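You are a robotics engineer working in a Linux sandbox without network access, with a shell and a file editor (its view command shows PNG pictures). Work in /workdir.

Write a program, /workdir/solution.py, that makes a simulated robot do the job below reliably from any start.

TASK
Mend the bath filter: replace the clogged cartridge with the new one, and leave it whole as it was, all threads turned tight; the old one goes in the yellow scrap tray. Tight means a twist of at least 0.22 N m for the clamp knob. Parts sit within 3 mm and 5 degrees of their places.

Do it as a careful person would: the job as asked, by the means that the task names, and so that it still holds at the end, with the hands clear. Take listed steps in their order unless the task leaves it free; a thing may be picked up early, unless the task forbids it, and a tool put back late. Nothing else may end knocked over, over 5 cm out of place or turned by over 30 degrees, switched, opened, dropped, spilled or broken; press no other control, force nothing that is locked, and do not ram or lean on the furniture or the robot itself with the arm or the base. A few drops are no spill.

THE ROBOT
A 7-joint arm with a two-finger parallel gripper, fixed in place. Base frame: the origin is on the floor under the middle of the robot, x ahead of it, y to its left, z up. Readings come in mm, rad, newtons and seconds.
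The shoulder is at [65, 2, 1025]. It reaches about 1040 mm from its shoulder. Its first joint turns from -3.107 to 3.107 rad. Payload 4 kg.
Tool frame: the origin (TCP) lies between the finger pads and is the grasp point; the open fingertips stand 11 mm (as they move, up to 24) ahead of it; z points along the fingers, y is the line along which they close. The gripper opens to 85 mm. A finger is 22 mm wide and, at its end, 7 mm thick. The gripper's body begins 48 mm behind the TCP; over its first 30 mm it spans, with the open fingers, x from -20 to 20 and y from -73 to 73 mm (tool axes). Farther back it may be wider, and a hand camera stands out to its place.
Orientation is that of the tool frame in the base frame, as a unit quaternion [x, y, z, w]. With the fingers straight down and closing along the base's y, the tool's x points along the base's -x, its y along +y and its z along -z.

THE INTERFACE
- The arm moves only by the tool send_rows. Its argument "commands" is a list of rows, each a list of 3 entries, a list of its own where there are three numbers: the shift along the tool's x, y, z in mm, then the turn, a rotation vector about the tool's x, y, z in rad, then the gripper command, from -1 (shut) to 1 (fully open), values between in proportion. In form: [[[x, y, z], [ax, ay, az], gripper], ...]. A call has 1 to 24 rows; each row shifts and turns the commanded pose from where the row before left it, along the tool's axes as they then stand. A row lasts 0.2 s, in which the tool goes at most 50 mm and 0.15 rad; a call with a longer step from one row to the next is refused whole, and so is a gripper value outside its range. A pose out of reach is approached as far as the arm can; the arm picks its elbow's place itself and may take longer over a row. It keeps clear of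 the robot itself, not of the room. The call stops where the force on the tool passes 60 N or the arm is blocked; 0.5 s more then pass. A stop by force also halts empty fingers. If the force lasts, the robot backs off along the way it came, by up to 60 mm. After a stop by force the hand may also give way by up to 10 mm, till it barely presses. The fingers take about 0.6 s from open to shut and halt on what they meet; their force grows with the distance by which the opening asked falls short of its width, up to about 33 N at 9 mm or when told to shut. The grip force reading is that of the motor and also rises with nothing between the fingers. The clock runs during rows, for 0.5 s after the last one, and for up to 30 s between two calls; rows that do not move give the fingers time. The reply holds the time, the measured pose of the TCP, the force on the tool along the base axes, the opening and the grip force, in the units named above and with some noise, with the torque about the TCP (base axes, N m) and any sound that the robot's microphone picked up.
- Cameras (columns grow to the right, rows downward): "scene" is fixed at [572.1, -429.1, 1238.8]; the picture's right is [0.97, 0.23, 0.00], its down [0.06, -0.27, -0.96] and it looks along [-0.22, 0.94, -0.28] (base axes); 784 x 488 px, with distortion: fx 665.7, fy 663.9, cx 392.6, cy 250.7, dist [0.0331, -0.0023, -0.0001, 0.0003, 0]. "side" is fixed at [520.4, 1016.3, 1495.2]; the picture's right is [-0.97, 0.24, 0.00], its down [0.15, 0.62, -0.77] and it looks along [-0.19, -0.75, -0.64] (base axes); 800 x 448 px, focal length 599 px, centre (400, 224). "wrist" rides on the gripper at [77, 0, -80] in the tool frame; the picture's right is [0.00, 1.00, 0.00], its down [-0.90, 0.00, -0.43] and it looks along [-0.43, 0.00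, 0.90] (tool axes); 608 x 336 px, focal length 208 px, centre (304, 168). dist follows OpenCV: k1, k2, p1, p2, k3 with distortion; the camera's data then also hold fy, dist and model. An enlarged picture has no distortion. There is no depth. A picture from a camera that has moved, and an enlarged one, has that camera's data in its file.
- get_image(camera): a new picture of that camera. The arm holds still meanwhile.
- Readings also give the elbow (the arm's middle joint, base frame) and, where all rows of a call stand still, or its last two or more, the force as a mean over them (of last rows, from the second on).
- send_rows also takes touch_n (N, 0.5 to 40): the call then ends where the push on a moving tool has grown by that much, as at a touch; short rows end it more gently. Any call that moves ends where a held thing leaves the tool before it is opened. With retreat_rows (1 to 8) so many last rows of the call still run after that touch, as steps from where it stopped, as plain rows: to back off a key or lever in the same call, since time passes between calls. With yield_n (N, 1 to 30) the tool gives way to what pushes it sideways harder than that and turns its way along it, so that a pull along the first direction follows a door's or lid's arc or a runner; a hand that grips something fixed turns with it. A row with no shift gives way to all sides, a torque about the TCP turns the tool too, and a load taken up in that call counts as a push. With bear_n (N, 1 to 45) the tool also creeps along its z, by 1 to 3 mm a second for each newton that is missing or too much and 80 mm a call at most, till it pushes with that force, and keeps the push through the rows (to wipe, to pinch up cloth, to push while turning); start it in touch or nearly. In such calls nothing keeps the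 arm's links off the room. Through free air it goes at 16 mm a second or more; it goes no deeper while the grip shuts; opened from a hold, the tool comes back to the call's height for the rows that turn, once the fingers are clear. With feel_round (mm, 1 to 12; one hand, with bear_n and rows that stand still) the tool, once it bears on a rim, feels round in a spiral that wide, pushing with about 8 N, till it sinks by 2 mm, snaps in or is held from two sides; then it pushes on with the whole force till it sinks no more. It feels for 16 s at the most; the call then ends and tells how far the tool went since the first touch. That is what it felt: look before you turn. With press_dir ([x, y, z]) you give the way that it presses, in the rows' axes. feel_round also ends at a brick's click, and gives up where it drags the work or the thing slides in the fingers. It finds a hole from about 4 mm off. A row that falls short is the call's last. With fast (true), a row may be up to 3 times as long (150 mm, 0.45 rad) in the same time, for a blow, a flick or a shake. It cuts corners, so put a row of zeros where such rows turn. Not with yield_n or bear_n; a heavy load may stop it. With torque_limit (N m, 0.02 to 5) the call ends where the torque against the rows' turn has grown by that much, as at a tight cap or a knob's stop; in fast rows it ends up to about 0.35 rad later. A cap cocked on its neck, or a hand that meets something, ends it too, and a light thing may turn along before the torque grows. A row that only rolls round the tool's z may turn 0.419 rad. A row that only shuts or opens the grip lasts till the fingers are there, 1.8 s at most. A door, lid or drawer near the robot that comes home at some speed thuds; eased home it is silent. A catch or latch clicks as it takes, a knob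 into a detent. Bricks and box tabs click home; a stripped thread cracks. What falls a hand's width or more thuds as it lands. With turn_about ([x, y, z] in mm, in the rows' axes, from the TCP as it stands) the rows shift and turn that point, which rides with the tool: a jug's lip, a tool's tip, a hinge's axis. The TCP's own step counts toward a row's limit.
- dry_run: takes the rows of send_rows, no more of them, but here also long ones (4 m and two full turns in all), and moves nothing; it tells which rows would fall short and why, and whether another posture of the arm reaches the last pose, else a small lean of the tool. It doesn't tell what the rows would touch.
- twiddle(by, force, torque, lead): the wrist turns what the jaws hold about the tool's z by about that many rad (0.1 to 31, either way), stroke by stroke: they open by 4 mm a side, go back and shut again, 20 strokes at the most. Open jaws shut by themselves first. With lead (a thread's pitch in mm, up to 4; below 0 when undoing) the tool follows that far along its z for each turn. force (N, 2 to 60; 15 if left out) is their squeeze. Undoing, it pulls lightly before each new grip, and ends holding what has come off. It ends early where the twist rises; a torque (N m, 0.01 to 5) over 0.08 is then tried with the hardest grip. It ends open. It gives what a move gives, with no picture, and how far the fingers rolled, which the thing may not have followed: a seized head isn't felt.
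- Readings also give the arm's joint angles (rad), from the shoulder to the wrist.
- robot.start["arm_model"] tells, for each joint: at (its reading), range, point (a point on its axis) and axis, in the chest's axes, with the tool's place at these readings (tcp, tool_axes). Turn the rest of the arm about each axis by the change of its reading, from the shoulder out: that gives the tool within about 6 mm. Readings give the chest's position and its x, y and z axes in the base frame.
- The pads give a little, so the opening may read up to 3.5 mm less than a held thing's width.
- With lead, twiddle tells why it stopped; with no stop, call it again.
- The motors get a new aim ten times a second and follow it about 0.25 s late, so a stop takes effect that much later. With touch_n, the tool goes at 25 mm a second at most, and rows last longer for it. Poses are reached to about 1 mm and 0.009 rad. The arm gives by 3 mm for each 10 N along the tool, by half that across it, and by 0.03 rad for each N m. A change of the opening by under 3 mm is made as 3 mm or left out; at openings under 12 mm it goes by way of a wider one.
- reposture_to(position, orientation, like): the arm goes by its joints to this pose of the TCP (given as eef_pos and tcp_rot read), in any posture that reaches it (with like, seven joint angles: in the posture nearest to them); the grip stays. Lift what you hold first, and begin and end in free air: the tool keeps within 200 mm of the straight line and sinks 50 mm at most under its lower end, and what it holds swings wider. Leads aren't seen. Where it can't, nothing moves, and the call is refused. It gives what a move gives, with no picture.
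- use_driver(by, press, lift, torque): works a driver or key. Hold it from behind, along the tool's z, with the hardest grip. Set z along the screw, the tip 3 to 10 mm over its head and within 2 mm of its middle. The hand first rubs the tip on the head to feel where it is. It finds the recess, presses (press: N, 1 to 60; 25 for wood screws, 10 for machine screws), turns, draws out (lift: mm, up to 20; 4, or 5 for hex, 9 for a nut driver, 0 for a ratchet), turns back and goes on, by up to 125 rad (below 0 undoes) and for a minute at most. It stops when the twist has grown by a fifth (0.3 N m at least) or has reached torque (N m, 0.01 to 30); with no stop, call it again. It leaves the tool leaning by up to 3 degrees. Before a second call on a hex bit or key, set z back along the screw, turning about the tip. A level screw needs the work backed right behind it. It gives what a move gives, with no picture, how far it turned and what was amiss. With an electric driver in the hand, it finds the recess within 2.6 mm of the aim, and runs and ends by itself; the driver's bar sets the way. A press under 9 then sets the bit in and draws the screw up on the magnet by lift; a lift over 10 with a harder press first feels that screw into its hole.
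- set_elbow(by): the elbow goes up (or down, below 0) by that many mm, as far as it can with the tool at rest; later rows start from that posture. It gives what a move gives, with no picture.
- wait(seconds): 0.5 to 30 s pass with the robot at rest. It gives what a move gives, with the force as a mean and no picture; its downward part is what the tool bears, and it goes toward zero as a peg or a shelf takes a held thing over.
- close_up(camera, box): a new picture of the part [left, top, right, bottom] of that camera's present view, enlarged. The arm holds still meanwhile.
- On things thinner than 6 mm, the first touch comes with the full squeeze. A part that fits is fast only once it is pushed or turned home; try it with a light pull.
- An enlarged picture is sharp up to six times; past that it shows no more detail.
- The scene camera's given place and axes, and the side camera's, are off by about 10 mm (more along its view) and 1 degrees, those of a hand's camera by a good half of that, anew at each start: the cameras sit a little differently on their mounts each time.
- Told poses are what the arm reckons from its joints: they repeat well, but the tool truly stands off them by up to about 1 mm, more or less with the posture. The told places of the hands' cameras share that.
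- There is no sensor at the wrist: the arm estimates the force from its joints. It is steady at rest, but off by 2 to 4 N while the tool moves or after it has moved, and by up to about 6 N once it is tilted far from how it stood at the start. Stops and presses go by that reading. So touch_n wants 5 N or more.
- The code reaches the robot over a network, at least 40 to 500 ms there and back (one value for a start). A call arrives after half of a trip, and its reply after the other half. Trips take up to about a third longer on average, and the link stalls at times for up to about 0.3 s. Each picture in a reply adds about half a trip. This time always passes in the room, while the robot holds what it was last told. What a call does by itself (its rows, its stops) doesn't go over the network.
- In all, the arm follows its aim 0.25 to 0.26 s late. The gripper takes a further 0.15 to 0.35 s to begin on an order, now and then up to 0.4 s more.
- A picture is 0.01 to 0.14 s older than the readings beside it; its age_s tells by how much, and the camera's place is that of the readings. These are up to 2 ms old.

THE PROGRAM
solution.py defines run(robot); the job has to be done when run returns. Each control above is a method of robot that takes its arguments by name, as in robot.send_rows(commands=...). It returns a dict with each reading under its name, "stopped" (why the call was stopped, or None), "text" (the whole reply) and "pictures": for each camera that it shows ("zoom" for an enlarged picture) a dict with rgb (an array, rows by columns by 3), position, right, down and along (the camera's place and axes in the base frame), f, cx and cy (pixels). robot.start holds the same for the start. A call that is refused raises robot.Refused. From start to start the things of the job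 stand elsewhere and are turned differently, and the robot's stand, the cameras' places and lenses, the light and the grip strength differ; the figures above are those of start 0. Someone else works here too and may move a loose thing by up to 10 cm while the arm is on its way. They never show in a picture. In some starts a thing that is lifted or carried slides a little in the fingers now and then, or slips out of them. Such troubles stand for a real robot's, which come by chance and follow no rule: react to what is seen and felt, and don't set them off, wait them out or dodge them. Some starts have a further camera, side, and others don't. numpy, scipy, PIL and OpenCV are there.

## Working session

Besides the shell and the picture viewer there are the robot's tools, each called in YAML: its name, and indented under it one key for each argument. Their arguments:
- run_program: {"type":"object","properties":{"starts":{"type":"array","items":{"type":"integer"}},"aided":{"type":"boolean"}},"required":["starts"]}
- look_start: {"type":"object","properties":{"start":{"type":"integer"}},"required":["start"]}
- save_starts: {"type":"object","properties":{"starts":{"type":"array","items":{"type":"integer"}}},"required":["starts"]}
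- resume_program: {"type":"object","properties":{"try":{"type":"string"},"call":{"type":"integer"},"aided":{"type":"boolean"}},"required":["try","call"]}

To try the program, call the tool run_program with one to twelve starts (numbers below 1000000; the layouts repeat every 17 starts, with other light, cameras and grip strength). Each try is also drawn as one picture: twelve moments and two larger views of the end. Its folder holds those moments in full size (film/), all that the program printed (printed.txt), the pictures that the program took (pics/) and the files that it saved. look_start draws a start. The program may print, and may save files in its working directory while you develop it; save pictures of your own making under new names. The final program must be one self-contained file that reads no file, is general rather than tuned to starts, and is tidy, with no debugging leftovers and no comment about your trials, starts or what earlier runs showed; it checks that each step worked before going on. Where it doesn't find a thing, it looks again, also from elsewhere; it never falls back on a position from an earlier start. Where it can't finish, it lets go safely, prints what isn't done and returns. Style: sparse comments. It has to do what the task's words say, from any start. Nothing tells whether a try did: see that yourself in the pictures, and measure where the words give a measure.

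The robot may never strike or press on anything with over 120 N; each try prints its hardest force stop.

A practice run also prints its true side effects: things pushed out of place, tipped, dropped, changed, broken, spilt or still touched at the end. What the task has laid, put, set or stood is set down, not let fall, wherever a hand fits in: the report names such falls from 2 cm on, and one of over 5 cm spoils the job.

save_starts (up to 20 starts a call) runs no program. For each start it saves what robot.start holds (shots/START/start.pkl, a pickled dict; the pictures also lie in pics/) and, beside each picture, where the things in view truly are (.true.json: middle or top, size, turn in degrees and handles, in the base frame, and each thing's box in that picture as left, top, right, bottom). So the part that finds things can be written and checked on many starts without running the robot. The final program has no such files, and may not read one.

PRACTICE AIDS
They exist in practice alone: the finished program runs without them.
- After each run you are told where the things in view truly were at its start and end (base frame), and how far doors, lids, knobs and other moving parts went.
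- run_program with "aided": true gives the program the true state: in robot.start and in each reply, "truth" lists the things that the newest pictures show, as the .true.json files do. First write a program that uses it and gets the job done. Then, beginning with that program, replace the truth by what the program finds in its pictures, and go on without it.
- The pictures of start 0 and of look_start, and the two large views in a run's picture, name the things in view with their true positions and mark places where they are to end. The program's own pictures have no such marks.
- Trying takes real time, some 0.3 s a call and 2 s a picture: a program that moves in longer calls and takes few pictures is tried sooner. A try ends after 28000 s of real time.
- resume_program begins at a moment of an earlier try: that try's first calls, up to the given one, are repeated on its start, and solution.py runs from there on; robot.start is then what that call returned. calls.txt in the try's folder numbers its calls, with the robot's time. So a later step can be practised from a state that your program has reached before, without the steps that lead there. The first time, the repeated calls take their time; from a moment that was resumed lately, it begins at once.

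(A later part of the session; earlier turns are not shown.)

```bash
cd /workdir; ls; diff -r src /tmp/src_048 && echo same; wc -l src/*; cat src/a_vision.py
```

```text
build.sh
dev
ls_starts.py
pics
runs
shots
solution.py
src
start0
same
  419 src/a_vision.py
  158 src/b_bench.py
  170 src/c_arm.py
  609 src/d_job.py
 1356 total
"""Mend the bath filter: knob off, bowl off, swap the cartridge, bowl on, knob tight.

Lengths are in mm, angles in rad. A part's frame lies in the middle of its top face, z along its axis.
"""
from contextlib import suppress
from dataclasses import dataclass
from functools import lru_cache

import cv2
import numpy as np
from scipy.spatial.transform import Rotation

UP = np.array([0.0, 0.0, 1.0])


# ---------------------------------------------------------------- geometry

def turn(vector):
    return Rotation.from_rotvec(vector).as_matrix()


def unit(v):
    return v / np.maximum(np.linalg.norm(v, axis=-1, keepdims=True), 1e-9)


def heading(angle):
    return np.stack([np.cos(angle), np.sin(angle), 0 * angle], -1)


def wrap(angle, period=2 * np.pi):
    return (angle + period / 2) % period - period / 2


def apart(a, b):
    return np.linalg.norm((a - b)[..., :2], axis=-1)


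def swing(a, b):
    """The shortest rotation that takes direction a to direction b."""
    normal = np.cross(a, b)
    return turn(unit(normal) * np.arctan2(np.linalg.norm(normal), a @ b))


class Pose:
    def __init__(self, p, R=np.eye(3)):
        self.p, self.R = np.array(p, float), np.array(R, float)

    def __matmul__(self, other):
        return Pose(self.at(other.p), self.R @ other.R)

    def at(self, points):
        return np.asarray(points) @ self.R.T + self.p

    def local(self, points):
        return (points - self.p) @ self.R

    def inverse(self):
        return Pose(-self.p @ self.R, self.R.T)

    def shifted(self, by):
        return Pose(self.p + by, self.R)

    def nudged(self, twist):
        return self @ Pose(twist[:3], turn(twist[3:6]))

    def is_near(self, other, distance, angle):
        return (np.linalg.norm(other.p - self.p) < distance
                and Rotation.from_matrix(other.R @ self.R.T).magnitude() < angle)

    @property
    def axis(self):
        return self.R[:, 2]

    @property
    def tilt(self):
        return np.arccos(np.clip(self.R[2, 2], -1, 1))


# ---------------------------------------------------------------- the parts

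@dataclass(frozen=True)
class Part:
    name: str
    colour: str
    height: float
    drums: tuple      # visible cylinders: (radius, top, bottom)
    bores: tuple      # visible holes: (radius, z)
    solid: tuple      # outer profile: (radius, z)
    width: float      # where it is gripped
    grip: float       # depth of the pads under the top face
    rests: tuple      # tilts at which it can lie
    reversible: bool = False
    lean: float = 0   # of the hand that carries it; a leaning hand reaches farther

    @property
    def radius(self):
        return self.drums[0][0]

    def rise(self, tilt):
        """Height of the top's middle over the part's lowest point."""
        return max(r * np.sin(tilt) - z * np.cos(tilt) for r, z in self.solid)

    def middle(self, pose):
        return pose.at([0, 0, -self.height / 2])

    def reversed(self, pose):
        return pose.nudged([0, 0, -self.height, np.pi, 0, 0])

    def hull(self):
        ring = heading(np.linspace(0, 2 * np.pi, 12, endpoint=False))
        return np.vstack([r * ring + z * UP for r, z in self.solid])


KNOB = Part('clamp knob', 'red', 26, ((21, -2, -18),), (),
            ((21, 0), (21, -19), (10, -26)), 42, 12, (0, 0.59, np.pi / 2, np.pi))
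BOWL = Part('filter bowl', 'blue', 132, ((19, 0, -20), (41.6, -124, -131.3)), ((4.7, 0),),
            ((19, 0), (41.5, -22), (41.5, -132)), 38, 6, (0, np.pi / 2), lean=0.24)
OLD, NEW = (Part(name, colour, 100, ((28, 0, -99.5),), ((12.85, 0), (12.85, -99.5)),
                 ((28, 0), (28, -100)), 56, 16, (0, np.pi / 2), True)
            for name, colour in (('clogged cartridge', 'brown'), ('new cartridge', 'white')))


def lobed_rings():
    a = np.linspace(0, 2 * np.pi, 360, endpoint=False)
    ring = 21.05 * (1 + 0.07 * np.cos(6 * a))[:, None] * heading(a)
    return np.vstack([0.82 * ring, ring - 3.9 * UP, ring - 18.2 * UP])


KNOB_POINTS = lobed_rings()


def outline(part, eyes, count):
    """Edge points, their tangents and their visibility, for each eye given in the part's frame."""
    ring = heading(np.linspace(0, 2 * np.pi, count, endpoint=False))
    along = np.cross(UP, ring)
    points, tangents, seen = [], [], []

    def add(P, T, visible):
        shape = (len(eyes), P.shape[-2])
        points.append(np.broadcast_to(P, shape + (3,)))
        tangents.append(np.broadcast_to(T, shape + (3,)))
        seen.append(np.broadcast_to(visible, shape))

    height, out = eyes[:, 2:], np.linalg.norm(eyes[:, :2], axis=1, keepdims=True)
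    bearing = np.arctan2(eyes[:, 1:2], eyes[:, :1])
    for radius, top, bottom in part.drums:
        facing = eyes @ ring.T > radius
        add(radius * ring + top * UP, along, facing | (height > top))
        add(radius * ring + bottom * UP, along, facing | (height < bottom))
        z = np.linspace(top, bottom, int(count * (top - bottom) / (6 * radius)) + 2)[1:-1]
        for side in (-1, 1):
            flank = bearing + side * np.arccos(np.minimum(radius / np.maximum(out, 1e-6), 1))
            add(radius * heading(flank) + z[:, None] * UP, UP, out > 1.3 * radius)
    for radius, z in part.bores:
        add(radius * ring[::2] + z * UP, along[::2], height > 15 if z == 0 else height < z - 15)
    return np.concatenate(points, 1), np.concatenate(tangents, 1), np.concatenate(seen, 1)


# ---------------------------------------------------------------- pictures

def sample(image, pixels):
    flat = pixels.reshape(-1, 2).astype(np.float32)
    padded = np.pad(flat, ((0, -len(flat) % 1024), (0, 0))).reshape(-1, 1024, 2)
    values = cv2.remap(image, padded, None, cv2.INTER_LINEAR, borderMode=cv2.BORDER_REPLICATE)
    return values.reshape((-1,) + image.shape[2:])[:len(flat)].reshape(pixels.shape[:-1] + image.shape[2:])


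def ramp(x, low, high):
    return np.clip((x - low) / (high - low), 0, 1).astype(np.float32)


def fingertip(opening):
    """How far the fingertips stand ahead of the TCP."""
    return np.interp(opening, [0, 20, 40, 56, 70, 85], [24, 23.7, 22, 19.5, 16, 11])


class Lens:
    def __init__(self, camera, picture):
        self.camera, self.f = camera, picture['f']
        self.centre, self.size = np.array([picture['cx'], picture['cy']]), np.array(picture['rgb'].shape[1::-1])

    def project(self, points, camera=None):
        q = (camera or self.camera).local(points)
        return q[..., :2] / np.maximum(q[..., 2:], 1) * self.f + self.centre - 0.5

    def at_depth(self, pixel, depth):
        return self.camera.at(np.r_[(pixel + 0.5 - self.centre) / self.f, 1] * depth)

    def scale(self, points):
        """Pixels per mm."""
        return self.f / np.maximum(self.camera.local(points)[..., 2], 1)

    def frames(self, pixels):
        return np.all((pixels > 2) & (pixels < self.size - 3), -1)

    def box(self, point, radius):
        """The part of the picture that shows a ball round the point."""
        half = self.size / 2 * np.clip(2 * radius * self.scale(point) / self.size[1], 1 / 6, 0.98)
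        middle = np.clip(self.project(point), half, self.size - half)
        return [int(x) for x in np.r_[middle - half, middle + half]]


def camera_of(picture):
    axes = np.array([picture['right'], picture['down'], picture['along']]).T
    return Pose(picture['position'], Rotation.from_matrix(axes).as_matrix())


class View(Lens):
    """A picture with its camera; for the wrist camera also the hand that is in it."""

    def __init__(self, picture, mount=np.zeros(6), gains=1.0, hand=None, opening=85.0):
        self.told = camera_of(picture)
        super().__init__(self.told.nudged(mount), picture)
        self.hand, self.opening = hand, opening
        self.rgb = cv2.GaussianBlur(np.float32(np.minimum(gains * picture['rgb'], 255)), (0, 0), 1.0)
        r, g, b = cv2.split(np.log(self.rgb + 10))
        self.light, self.green, self.warm = (r + g + b) / 3, g - (r + b) / 2, r - b

    def shows(self, points):
        """Which points are in the picture and not behind a finger."""
        inside = self.frames(self.project(points))
        if self.hand is not None:
            eye, q = self.hand.local(self.camera.p), self.hand.local(points)
            for x in (12, 4, -4, -12):
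                share = (eye[0] - x) / np.maximum(eye[0] - q[..., 0], 1e-3)
                back = fingertip(self.opening) + 2 - (eye[2] + share * (q[..., 2] - eye[2]))
                out = abs(eye[1] + share * (q[..., 1] - eye[1])) - self.opening / 2
                inside &= ~((share < 1) & (back > 0) & (out > -1) & (out < 10 + 0.6 * back))
        return inside

    def likeness(self, colour):
        green, warm = self.green, self.warm
        if colour == 'red':
            return ramp(-green, 0.08, 0.2) * ramp(warm, 0.15, 0.35)
        if colour == 'blue':
            return ramp(-warm, 0.15, 0.35)
        if colour == 'yellow':
            return ramp(green, 0.2, 0.35) * ramp(warm, 0.6, 0.9)
        if colour == 'brown':
            return ramp(warm, 0.25, 0.4) * ramp(green, -0.06, -0.02) * ramp(-green, -0.25, -0.17)
        grey = ramp(-abs(green + 0.01), -0.07, -0.04) * ramp(-abs(warm - 0.03), -0.25, -0.15)
        return grey * ramp(self.light, 4.2, 4.9)

    def contrast(self, colour):
        """Channels in which the edges of a thing of that colour stand out, against the local brightness."""
        mix = {'red': [[0.8, -0.8, 0], [0, 0, 0], [0, 0, 0]],
               'blue': [[0.2, 0.2, 0.2], [-1.2, 0, 1.2], [0, 0, 0]],
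               'brown': [[0.33, 0.33, 0.33], [-1, 2, -1], [1, 0, -1]],
               'white': [[0.33, 0.33, 0.33], [-2, 4, -2], [0.7, 0, -0.7]]}[colour]
        return cv2.merge([*cv2.split(self.rgb @ np.float32(mix).T), self.rgb.mean(-1) + 10])


# ---------------------------------------------------------------- fitting parts to pictures

def normals_at(view, points, tangents):
    d = unit(view.project(points + 0.2 * tangents) - view.project(points))
    return np.stack([d[..., 1], -d[..., 0]], -1)


def knob_edges(pose, view):
    """The knob's outermost points in each direction; side-on, they are spread along its straight edges."""
    normals = heading(np.linspace(0, 2 * np.pi, 121))[:, :2]
    points = KNOB_POINTS[np.argmax(view.project(pose.at(KNOB_POINTS)) @ normals.T, 0)]
    if abs(unit(view.camera.p - pose.p) @ pose.axis) > 0.5:
        return points[1:], normals[1:]
    along = np.r_[0, np.cumsum(np.linalg.norm(np.diff(view.project(pose.at(points)), axis=0), axis=1))]
    even = np.linspace(0, along[-1], 121)[1:]
    return np.stack([np.interp(even, along, c) for c in points.T], -1), normals[np.searchsorted(along, even)]


def expected_edges(part, pose, view):
    if part is KNOB:
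        points, normals = knob_edges(pose, view)
    else:
        points, tangents, seen = (a[0] for a in outline(part, pose.local(view.camera.p)[None], 72))
        points = points[seen]
        normals = normals_at(view, pose.at(points), tangents[seen] @ pose.R.T)
    shown = view.shows(pose.at(points))
    return points[shown], normals[shown]


def nearest_edges(image, pixels, normals, span):
    """The offset along each normal of the best edge within span pixels, and its strength."""
    steps = np.arange(-np.ceil(span) - 2, np.ceil(span) + 3)
    across = normals[:, ::-1] * [1, -1]
    line = pixels[:, None] + steps[:, None] * normals[:, None]
    profile = np.mean([sample(image, line + k * across[:, None]) for k in (-1.5, 0, 1.5)], 0)
    slope = np.linalg.norm(profile[:, 2:, :3] - profile[:, :-2, :3], axis=-1) / profile[..., 3].mean(1)[:, None]
    left, mid, right = slope[:, :-2], slope[:, 1:-1], slope[:, 2:]
    merit = np.sqrt(np.minimum(mid, 0.4)) * np.exp(-(steps[2:-2] / span) ** 2) * ((mid >= left) & (mid > right))
    best = np.arange(len(pixels)), merit.argmax(1)
    peak = (right - left)[best] / np.maximum(2 * (2 * mid - left - right)[best], 1e-6)
    return steps[2:-2][best[1]] + np.clip(peak, -0.5, 0.5), ramp(mid[best], 0.015, 0.08) * (merit[best] > 0)


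def refine(part, pose, views, slack=(20, 0.3), spans=(5, 3, 1.5, 0.8, 0.6), calibrate=False):
    """Fit the pose to the edges in the views; slack is how far (mm, rad) it may stray from the guess.

    Returns the pose, the share of its outline that lies on edges, and the camera's mounting error.
    """
    images = [view.contrast(part.colour) for view in views]
    spin, mount = 1 if part is KNOB else 1e-4, [10] * 3 + [0.02] * 3 if calibrate else []
    prior = np.array([slack[0]] * 3 + [slack[1]] * 2 + [spin] + mount)
    x, share, stiffness = np.zeros(len(prior)), 0.0, np.diag(3 / prior ** 2)
    if part is KNOB and abs(pose.axis[2]) < 0.3:    # on its rim, the knob's size tells little about its range
        sight = unit(pose.local(views[0].camera.p))
        stiffness[:3, :3] += 100 * np.outer(sight, sight)
    for span in spans:
        now, found = pose.nudged(x), []
        for view, image in zip(views, images):
            if calibrate:
                view.camera = view.told.nudged(x[6:])
            points, normals = expected_edges(part, now, view)
            if len(points) < 12:
                return pose, 0.0, x[6:]
            pixels, scale = view.project(now.at(points)), float(view.scale(now.p))
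            offsets, strength = nearest_edges(image, pixels, normals, max(span * scale, 2))
            tolerance = max(span * scale / 3, 0.6)
            found.append((view, points, normals, np.sum(pixels * normals, 1) + offsets, strength, tolerance))

        def misses(x):
            moved = pose.nudged(x)
            return [(np.sum(view.project(moved.at(points), view.told.nudged(x[6:]) if calibrate else None)
                            * normals, 1) - target) / tolerance
                    for view, points, normals, target, _, tolerance in found]

        strengths = np.concatenate([f[4] for f in found])
        for _ in range(4):
            miss = np.concatenate(misses(x))
            weight = strengths / (1 + miss ** 2)
            J = np.stack([(np.concatenate(misses(x + 1e-4 * e)) - miss) / 1e-4 for e in np.eye(len(x))], 1)
            x = x - np.linalg.solve(J.T * weight @ J + stiffness, J.T * weight @ miss + stiffness @ x)
        share = np.mean(strengths * (abs(np.concatenate(misses(x))) < 1.5))
    return pose.nudged(x), share, x[6:]


def colour_match(part, view, tops, turns):
    """How well the picture's colours suit each of many poses; the knob's dark boss tells its two faces apart."""
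    radius, top, bottom = part.drums[0]
    ring = heading(np.linspace(0, 2 * np.pi, 8, endpoint=False))
    body = np.vstack([0.72 * radius * ring + (top + share * (bottom - top)) * UP for share in (0.02, 0.3, 0.85)])
    points = body @ turns.transpose(0, 2, 1) + tops[:, None]
    likeness, weight = view.likeness(part.colour), view.shows(points)
    alike, light = (sample(image, view.project(points)) for image in (likeness, view.light))
    if part is KNOB:    # glare on its glossy top says little against it
        weight = weight * (1 - 0.85 * ramp(light, 5.0, 5.25) * (1 - alike))
    match = np.sum(alike * weight, 1) / np.maximum(weight.sum(1), 8)
    if part is not KNOB:
        return match
    boss = 6.5 * ring - 24 * UP
    sight = (view.camera.p - tops[:, None]) @ turns - boss
    hidden = (sight[..., 2] > 0) & (apart(boss * sight[..., 2:], -6 * sight) < radius * sight[..., 2])
    pixels = view.project(boss @ turns.transpose(0, 2, 1) + tops[:, None])
    darker = np.median(light, 1)[:, None] - sample(view.light, pixels)
    red = sample(likeness, pixels)
    return match * np.sqrt(np.where(hidden, red, (1 - red) * ramp(darker, -0.4, 0)).mean(1))


def scores(part, view, tops, turns, blur):
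    """How well the picture's edges and colours suit each of many poses."""
    sigma = max(0.7, blur * float(view.scale(tops.mean(0))))
    image = cv2.GaussianBlur(view.contrast(part.colour), (0, 0), sigma)
    dy, dx = (d[..., :3] * (2 + 2 * sigma) / image[..., 3:] for d in np.gradient(image, axis=(0, 1)))
    tensor = cv2.merge([np.sum(a * b, -1) for a, b in ((dx, dx), (dx, dy), (dy, dy))])
    result = []
    for i in range(0, len(tops), 2000):
        p, R = tops[i:i + 2000, None], turns[i:i + 2000].transpose(0, 2, 1)
        points, tangents, seen = outline(part, ((view.camera.p - p) @ R.transpose(0, 2, 1))[:, 0], 24)
        points = points @ R + p
        pixels = view.project(points)
        nx, ny = np.moveaxis(normals_at(view, points, tangents @ R), -1, 0)
        xx, xy, yy = np.moveaxis(sample(tensor, pixels), -1, 0)
        across = np.maximum(xx * nx * nx + 2 * xy * nx * ny + yy * ny * ny, 0)
        edge = ramp(np.sqrt(across), 0.03, 0.3) * (across / (xx + yy + 1e-6)) ** 2 * view.frames(pixels)
        colour = colour_match(part, view, tops[i:i + 2000], turns[i:i + 2000])
        result.append(np.sum(edge * seen, 1) / seen.sum(1) * colour ** 2)
    return np.concatenate(result)


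def verified(part, pose, view, slack=(20, 0.2), span=5):
    """The refined pose and its merit, which is 0 if the picture doesn't bear it out."""
    spins = (0, 0.35, -0.35) if part is KNOB else (0,)
    pose, share, _ = max((refine(part, pose.nudged([0, 0, 0, 0, 0, spin]), [view], slack, (span, 3, 1.5, 0.8, 0.6))
                          for spin in spins), key=lambda fit: fit[1])
    colour = colour_match(part, view, pose.p[None], pose.R[None])[0]
    return pose, share * colour * (share > 0.5 and colour > 0.5)


def search(part, view, near, radius, floors, tilts, possible):
    """The best pose of the part at rest on any of the floors within the radius (or None), and its merit."""
    depth = (part.drums[0][1] + part.drums[0][2]) / 2
    steps = np.arange(-radius, radius + 1, 4.0)
    grid = np.stack(np.meshgrid(steps, steps, [0]), -1).reshape(-1, 3)
    grid = grid[np.linalg.norm(grid, axis=1) <= radius] + near * [1, 1, 0]
    side = int(part.radius * view.scale(np.r_[near[:2], floors[0] + 30])) | 1
    patches = cv2.blur(view.likeness(part.colour), (side, side))
    tops, turns = [], []
    for floor in floors:
        for tilt in tilts:
            middles = grid + (floor + part.rise(tilt) + depth * np.cos(tilt)) * UP
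            pixels = view.project(middles)
            middles = middles[(sample(patches, pixels) > 0.3) & view.frames(pixels)]
            for way in np.radians(np.arange(0, 180 if part.reversible else 360, 12)) if 0 < tilt < 3 else [0.0]:
                R = turn(way * UP) @ turn([0, tilt, 0])
                found = middles - depth * R[:, 2]
                tops.append(found[possible(found - part.height / 2 * R[:, 2], floor)])
                turns.append(np.broadcast_to(R, (len(tops[-1]), 3, 3)))
    tops, turns = np.concatenate(tops), np.concatenate(turns)
    rating = scores(part, view, tops, turns, 2.0) if len(tops) else np.zeros(1)
    best, merit, least = None, 0, max(0.06, 0.4 * rating.max())
    for _ in range(8):
        i = rating.argmax()
        if rating[i] < least:
            break
        pose, value = verified(part, Pose(tops[i], turns[i]), view, (4, 0.15), 4)
        if value > merit + 0.02:
            best, merit = pose, value
        rating[(np.linalg.norm(tops - tops[i], axis=1) < 12) & (turns[:, :, 2] @ turns[i, :, 2] > 0.85)] = 0
    return best, merit
```

```bash
cd /workdir; cat src/b_bench.py src/c_arm.py
```

```text
def red_patches(view):
    """Where the knob's top would be for each compact red patch, ranged by the patch's size."""
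    count, _, stats, centres = cv2.connectedComponentsWithStats(np.uint8(view.likeness('red') > 0.5))
    for (_, _, width, height, area), centre in zip(stats[1:], centres[1:]):
        if area > max(60, 0.55 * width * height) and max(width, height) < 2 * min(width, height):
            yield view.at_depth(centre, view.f * 43 / width) + 10 * UP


def has_blue_under(view, top):
    pixels = view.project(top - np.arange(25, 165, 4.0)[:, None] * UP)
    return np.sum(sample(view.likeness('blue'), pixels) * view.frames(pixels)) > 1.5


# ---------------------------------------------------------------- the bench

CELL = 4.0
KNOB_TOP, STUD_TOP, TRAY_TOP = 194, 180, 35
SEATS = {KNOB: KNOB_TOP, BOWL: 168, OLD: 144, NEW: 144}
# where a part's lowest point can rest: on the bench, on the filter's base, or caught on what stands there
FLOORS = {KNOB: (0, 36, 168), BOWL: (0, 36, 93), OLD: (0, 36, 44), NEW: (0, 36, 44)}
BASE_RADIUS, TRAY_HALF = 105, np.array([75.0, 70.0])


def grown(image, by):
    size = 2 * int(np.ceil(by / CELL)) + 1
    return cv2.dilate(image, cv2.getStructuringElement(cv2.MORPH_ELLIPSE, (size, size)))


class Bench:
    """A map of the bench round the filter's foot, and where the parts were last seen."""

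    def __init__(self, foot):
        self.foot, self.z = foot, foot[2]
        steps = np.arange(-700, 700, CELL)
        self.points = foot + np.stack(np.meshgrid(steps, steps, [0]), -1)[:, :, 0]
        self.bare = np.zeros(self.points.shape[:2], bool)
        self.pale = self.bare.copy()
        self.extent = np.zeros(self.bare.shape, np.uint8)
        self.tray = None
        self.poses = {part: self.seat(part) for part in (KNOB, BOWL, OLD)}

    def seat(self, part):
        return Pose(self.foot + SEATS[part] * UP)

    def on_stud(self, pose):
        return apart(pose.p, self.foot) < 15 and pose.tilt < 0.3

    def at_seat_height(self, part, pose):
        return pose.tilt < 0.06 and abs(pose.p[2] - self.z - SEATS[part]) < 3

    def is_seated(self, part):
        return self.on_stud(self.poses[part]) and self.at_seat_height(part, self.poses[part])

    def record(self, part, pose):
        """Note a part's pose; one that stands at the height of its seat also tells where the filter is."""
        if self.at_seat_height(part, pose):
            off = (pose.p - self.foot) * [1, 1, 0]
            off *= 1 if np.linalg.norm(off) > 3 else 0.25
            self.poses.update({other: at.shifted(off) for other, at in self.poses.items() if self.on_stud(at)})
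            self.foot = self.foot + off
        self.poses[part] = pose

    def bears(self, points, floor):
        """Whether there is anything at that height for a part to rest on."""
        return self.lookup(self.extent, points) > 0 if floor == self.z else apart(points, self.foot) < BASE_RADIUS + 25

    def in_tray(self, part):
        return np.all(abs(self.tray.local(self.poses[part].at(part.hull()))[:, :2]) < TRAY_HALF + 4)

    def cells(self, points):
        index = np.round((points[..., :2] - self.points[0, 0, :2]) / CELL).astype(np.int32)
        return np.clip(index, 0, len(self.points) - 1)

    def lookup(self, grid, points):
        index = self.cells(points)
        return grid[index[..., 1], index[..., 0]]

    def flatten(self, view, image, height=0):
        """The picture laid onto the map, 0 where the camera doesn't see it."""
        points = self.points + height * UP
        return sample(image, view.project(points)) * view.shows(points)

    def bare_in(self, view):
        """Which cells have the colour that prevails round the filter."""
        green, warm, light = (self.flatten(view, c) for c in (view.green, view.warm, view.light))
        distance = apart(self.points, self.foot)
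        around = (light > 0) & (distance > 100) & (distance < 220)
        usual = np.median(light[around])
        darkest = usual - np.interp(usual, [5.3, 5.5], [0.7, 0.25])    # a washed-out bench is brighter than it shows
        return ((abs(green - np.median(green[around])) < 0.05) & (abs(warm - np.median(warm[around])) < 0.2)
                & (light > darkest))

    def note(self, view):
        self.bare |= cv2.medianBlur(np.uint8(self.bare_in(view)), 5) > 0
        self.pale |= self.flatten(view, view.likeness('white')) > 0.3
        patches, _ = cv2.findContours(np.uint8(self.bare), cv2.RETR_EXTERNAL, cv2.CHAIN_APPROX_SIMPLE)
        cv2.fillConvexPoly(self.extent, cv2.convexHull(max(patches, key=cv2.contourArea)), 1)

    def find_tray(self, view, near, radius):
        """The yellow rectangle of the tray's size that stands out best (or None), and its merit."""
        yellow = self.flatten(view, view.likeness('yellow'), TRAY_TOP / 2)
        other = self.flatten(view, ramp(view.green, 0, 0.04) * ramp(-view.warm, -0.3, -0.2), TRAY_TOP / 2)
        steps = np.arange(-120, 121, CELL)
        window = np.stack(np.meshgrid(steps, steps, [0]), -1)[:, :, 0]
        best, merit = None, 0.35
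        for yaw in np.radians(np.arange(0, 180, 6)):
            out = np.max(abs(window @ turn(yaw * UP))[..., :2] - TRAY_HALF, -1)
            kernel = np.float32(1.0 * (out < 4) - 1.0 * (out >= 4) * (out < 24)) / np.sum(out < 4)
            rating = cv2.filter2D(yellow - 0.5 * other, -1, kernel) * (apart(self.points, near) < radius)
            if rating.max() > merit:
                best, merit = Pose(self.points.reshape(-1, 3)[rating.argmax()], turn(yaw * UP)), rating.max()
        return best, merit

    def relief(self, without=None, clutter=45):
        """The height of what stands on each cell; unknown things count as clutter, pale ones as cloth."""
        heights = np.float32(np.where(self.bare, 0, np.where(self.pale, clutter / 3, clutter)))

        def stamp(points, draw=cv2.fillConvexPoly):
            mask = np.zeros_like(heights)
            draw(mask, cv2.convexHull(self.cells(points)), float(points[:, 2].max() - self.z))
            np.maximum(heights, mask, out=heights)

        ring = heading(np.linspace(0, 2 * np.pi, 16, endpoint=False))
        if self.tray:
            corners = self.tray.at([[x * TRAY_HALF[0], y * TRAY_HALF[1], TRAY_TOP] for x in (-1, 1) for y in (-1, 1)])
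            heights[apart(self.points, self.tray.p) < 130] = 0
            stamp(corners, lambda mask, hull, z: cv2.polylines(mask, [hull], True, z, 2))
        if without not in self.poses or not self.on_stud(self.poses[without]):
            stamp(self.foot + 8 * ring + STUD_TOP * UP)
        for part, pose in self.poses.items():
            if part is not without:
                stamp(pose.at(part.hull()))
        return heights + self.z

    def clear_away(self, part):
        """Mark as bare the patch that a part covers or hides."""
        self.bare |= (apart(self.points, self.poses[part].p) < 60) & (apart(self.points, self.foot) > BASE_RADIUS)

    def avoid(self, point):
        self.bare &= apart(self.points, point) > 25

    def free_spots(self, part):
        """Places to stand a part on, first those that are roomy and well in from the bench's edge."""
        relief, out, away = self.relief(part), apart(self.points, SHOULDER), apart(self.points, self.foot)
        empty = self.bare & (relief == self.z) & (away > BASE_RADIUS)
        room, tall, edge = (cv2.distanceTransform(np.uint8(cells), cv2.DIST_L2, 5) * CELL
                            for cells in (empty, relief < self.z + 50, self.extent))
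        rating = (np.minimum(room, 75) + 0.5 * np.minimum(tall, 130) + 0.4 * np.minimum(edge, 115 + 1.6 * part.height)
                  - 0.05 * away)
        rating[room < max(part.solid)[0] + 20] = -np.inf
        for lean in [part.lean] * 3 + [0] * 3:
            stretch = abs(out - np.clip(out, 400, 690 - 0.2 * part.height + WRIST * np.sin(lean)))
            if np.isfinite(rating.max()):
                spot = self.points.reshape(-1, 3)[np.argmax(rating - 3 * stretch)]
                rating[apart(self.points, spot) < 60] = -np.inf
                yield spot


# ---------------------------------------------------------------- the arm

SHOULDER = np.array([65.0, 2.0, 1025.0])
WRIST, REACH = 310, 716     # from the TCP back to the wrist, and from there to the shoulder
FLIP = np.diag([1.0, -1.0, -1.0])
STILL = [0, 0, 0]
KNUCKLE_TINT = np.array([1.04, 0.98, 0.98])


class Mishap(Exception):
    """A step went wrong; it may be tried again."""


def aim(azimuth, lean=0.0, roll=0.0):
    """Fingers down and leaning towards the azimuth, where the camera also is unless rolled away."""
    return turn(azimuth * UP) @ turn([0, -lean, 0]) @ turn(roll * UP) @ FLIP


def bearing(p):
    return np.arctan2(p[1] - SHOULDER[1], p[0] - SHOULDER[0])


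def yaw_of(R):
    _, _, z, w = Rotation.from_matrix(R).as_quat()
    return wrap(2 * np.arctan2(z, w))


def roll_of(tool):
    return wrap(yaw_of(tool.R @ FLIP) - bearing(tool.p))


def excess(tool):
    """How far the pose lies outside the arm's reach, seen from above."""
    wrist = tool.p - WRIST * tool.axis - SHOULDER
    return np.hypot(*wrist[:2]) - np.sqrt(max(REACH ** 2 - wrist[2] ** 2, 0))


def within_reach(tool):
    return tool.shifted(-max(excess(tool), 0) * heading(bearing(tool.p - WRIST * tool.axis)))


def climb(tool, z):
    """Waypoints up to that height: straight up as far as the arm reaches, then drawing in."""
    wrist, rise = tool.p - WRIST * tool.axis - SHOULDER, max(z - tool.p[2], 0)
    headroom = np.sqrt(max(REACH ** 2 - wrist[:2] @ wrist[:2], 0)) - wrist[2]
    top = within_reach(tool.shifted(rise * UP))
    return [tool.shifted(headroom * UP), top] if 25 < headroom < rise - 25 else [top]


def path(start, goal, step, spin):
    """Poses along a straight line, turning the way round that keeps the last joint off its stop."""
    change = goal.R @ start.R.T
    yaw = roll_of(goal) - roll_of(start) + wrap(bearing(goal.p) - bearing(start.p))
    yaw += wrap(yaw_of(change) - yaw)
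    lean = Rotation.from_matrix(turn(-yaw * UP) @ change).as_rotvec()
    count = int(max(np.linalg.norm(goal.p - start.p) / step, np.hypot(yaw, np.linalg.norm(lean)) / spin)) + 1
    return [Pose(start.p + t * (goal.p - start.p), turn(t * yaw * UP) @ turn(t * lean) @ start.R)
            for t in np.linspace(0, 1, count + 1)[1:]]


@lru_cache(maxsize=16)
def hand_points(opening):
    """Points on the gripper, its camera and the wrist, in the tool's frame."""
    def box(*spans):
        axes = [np.linspace(low, high, int(abs(high - low) / 16) + 2) for low, high in spans]
        return np.stack(np.meshgrid(*axes), -1).reshape(-1, 3)

    half, tip = opening / 2, fingertip(opening)
    finger = [box((-11, 11), (half, half + 8), (tip - 30, tip)), box((-16, 16), (half, half + 32), (-48, tip - 40))]
    ring = heading(np.linspace(0, 2 * np.pi, 12, endpoint=False))
    return np.vstack([*finger, *(points * [1, -1, 1] for points in finger),
                      box((-20, 20), (-73, 73), (-78, -48)), box((-62, 100), (-20, 20), (-112, -78)),
                      box((0, 85), (-45, 45), (-160, -145)), *(46 * ring - z * UP for z in range(110, 370, 25))])


class Arm:
    def __init__(self, robot):
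        self.robot, self.reading, self.command = robot, robot.start, 1.0
        self.cameras = robot.start['pictures']
        self.eye = self.pose.inverse() @ camera_of(self.cameras['wrist'])
        self.mount, self.gains = np.zeros(6), np.ones(3)

    @property
    def pose(self):
        return Pose(self.reading['eef_pos'], Rotation.from_quat(self.reading['tcp_rot']).as_matrix())

    @property
    def opening(self):
        return self.reading['opening']

    def look(self, camera='wrist', box=None):
        reply = self.robot.close_up(camera=camera, box=box) if box else self.robot.get_image(camera=camera)
        picture = reply['pictures']['zoom' if box else camera]
        return View(picture, self.mount, self.gains, self.pose, self.opening) if camera == 'wrist' else View(picture)

    def balance_colours(self):
        """Take out the wrist camera's colour cast, going by the open gripper's grey knuckles in its picture."""
        rgb = self.look().rgb / self.gains
        columns = abs(abs(np.linspace(-1, 1, rgb.shape[1])) - 0.56) < 0.12
        gains = (KNUCKLE_TINT / rgb[-len(rgb) // 7:, columns].mean((0, 1))) ** 0.8
        self.gains = gains / gains.min()

    def close_up(self, point, radius):
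        lens = Lens((self.pose @ self.eye).nudged(self.mount), self.cameras['wrist'])
        return self.look('wrist', lens.box(point, radius))

    def send(self, rows, **limits):
        """Run the rows; True if one of the given limits ended them."""
        for i in range(0, len(rows), 24):
            self.reading = self.robot.send_rows(commands=rows[i:i + 24], **limits)
            why = self.reading['stopped']
            if why and (not limits or 'left the tool' in why):
                raise Mishap(why)
            if why:
                return True
        return False

    def row(self, change):
        return [change.p.tolist(), Rotation.from_matrix(change.R).as_rotvec().tolist(), self.command]

    def rows(self, goals, step, spin):
        poses = [self.pose]
        for goal in goals:
            poses += path(poses[-1], goal, step, spin)
        return [self.row(a.inverse() @ b) for a, b in zip(poses, poses[1:])]

    def can_follow(self, goals):
        try:
            return 'would fall short' not in self.robot.dry_run(commands=self.rows(goals, 150, 0.5))
        except self.robot.Refused:
            return False

    def move(self, *goals, step=40):
        for goal in goals:
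            if not self.pose.is_near(goal, 0.5, 0.005):
                self.send(self.rows([goal], step, 0.14))
            if not self.pose.is_near(goal, 12, 0.1):
                raise Mishap('the arm fell short')

    def settle(self, goal):
        for _ in range(2):
            self.move(goal, step=15)

    def touch(self, goal, force):
        """Move gently; True if something pushed back on the way."""
        return self.send(self.rows([goal], 20, 0.1), touch_n=force)

    def reposture(self, goal):
        like = [float(bearing(goal.p)), 0.36, 0, 1.2, 0, 1.22, 0]
        with suppress(self.robot.Refused):
            self.reading = self.robot.reposture_to(
                position=goal.p.tolist(), orientation=Rotation.from_matrix(goal.R).as_quat().tolist(), like=like)
        self.move(goal)

    def grip(self, opening):
        command = min(opening, 85) / 42.5 - 1
        if command != self.command:
            self.command = command
            self.send([[STILL, STILL, command]])

    def shift(self, z):
        self.send([[[0, 0, z], STILL, self.command], [STILL, STILL, self.command], [STILL, STILL, self.command]])

    def roll(self, angle, rate=0.4, about=Pose(STILL, FLIP), **limits):
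        """Turn clockwise, seen from above, round the z of a frame that rides with the tool."""
        count = int(abs(angle) / rate) + 1
        step = about @ Pose(STILL, turn(-angle / count * UP)) @ about.inverse()
        return self.send([self.row(step)] * count, **limits)
```

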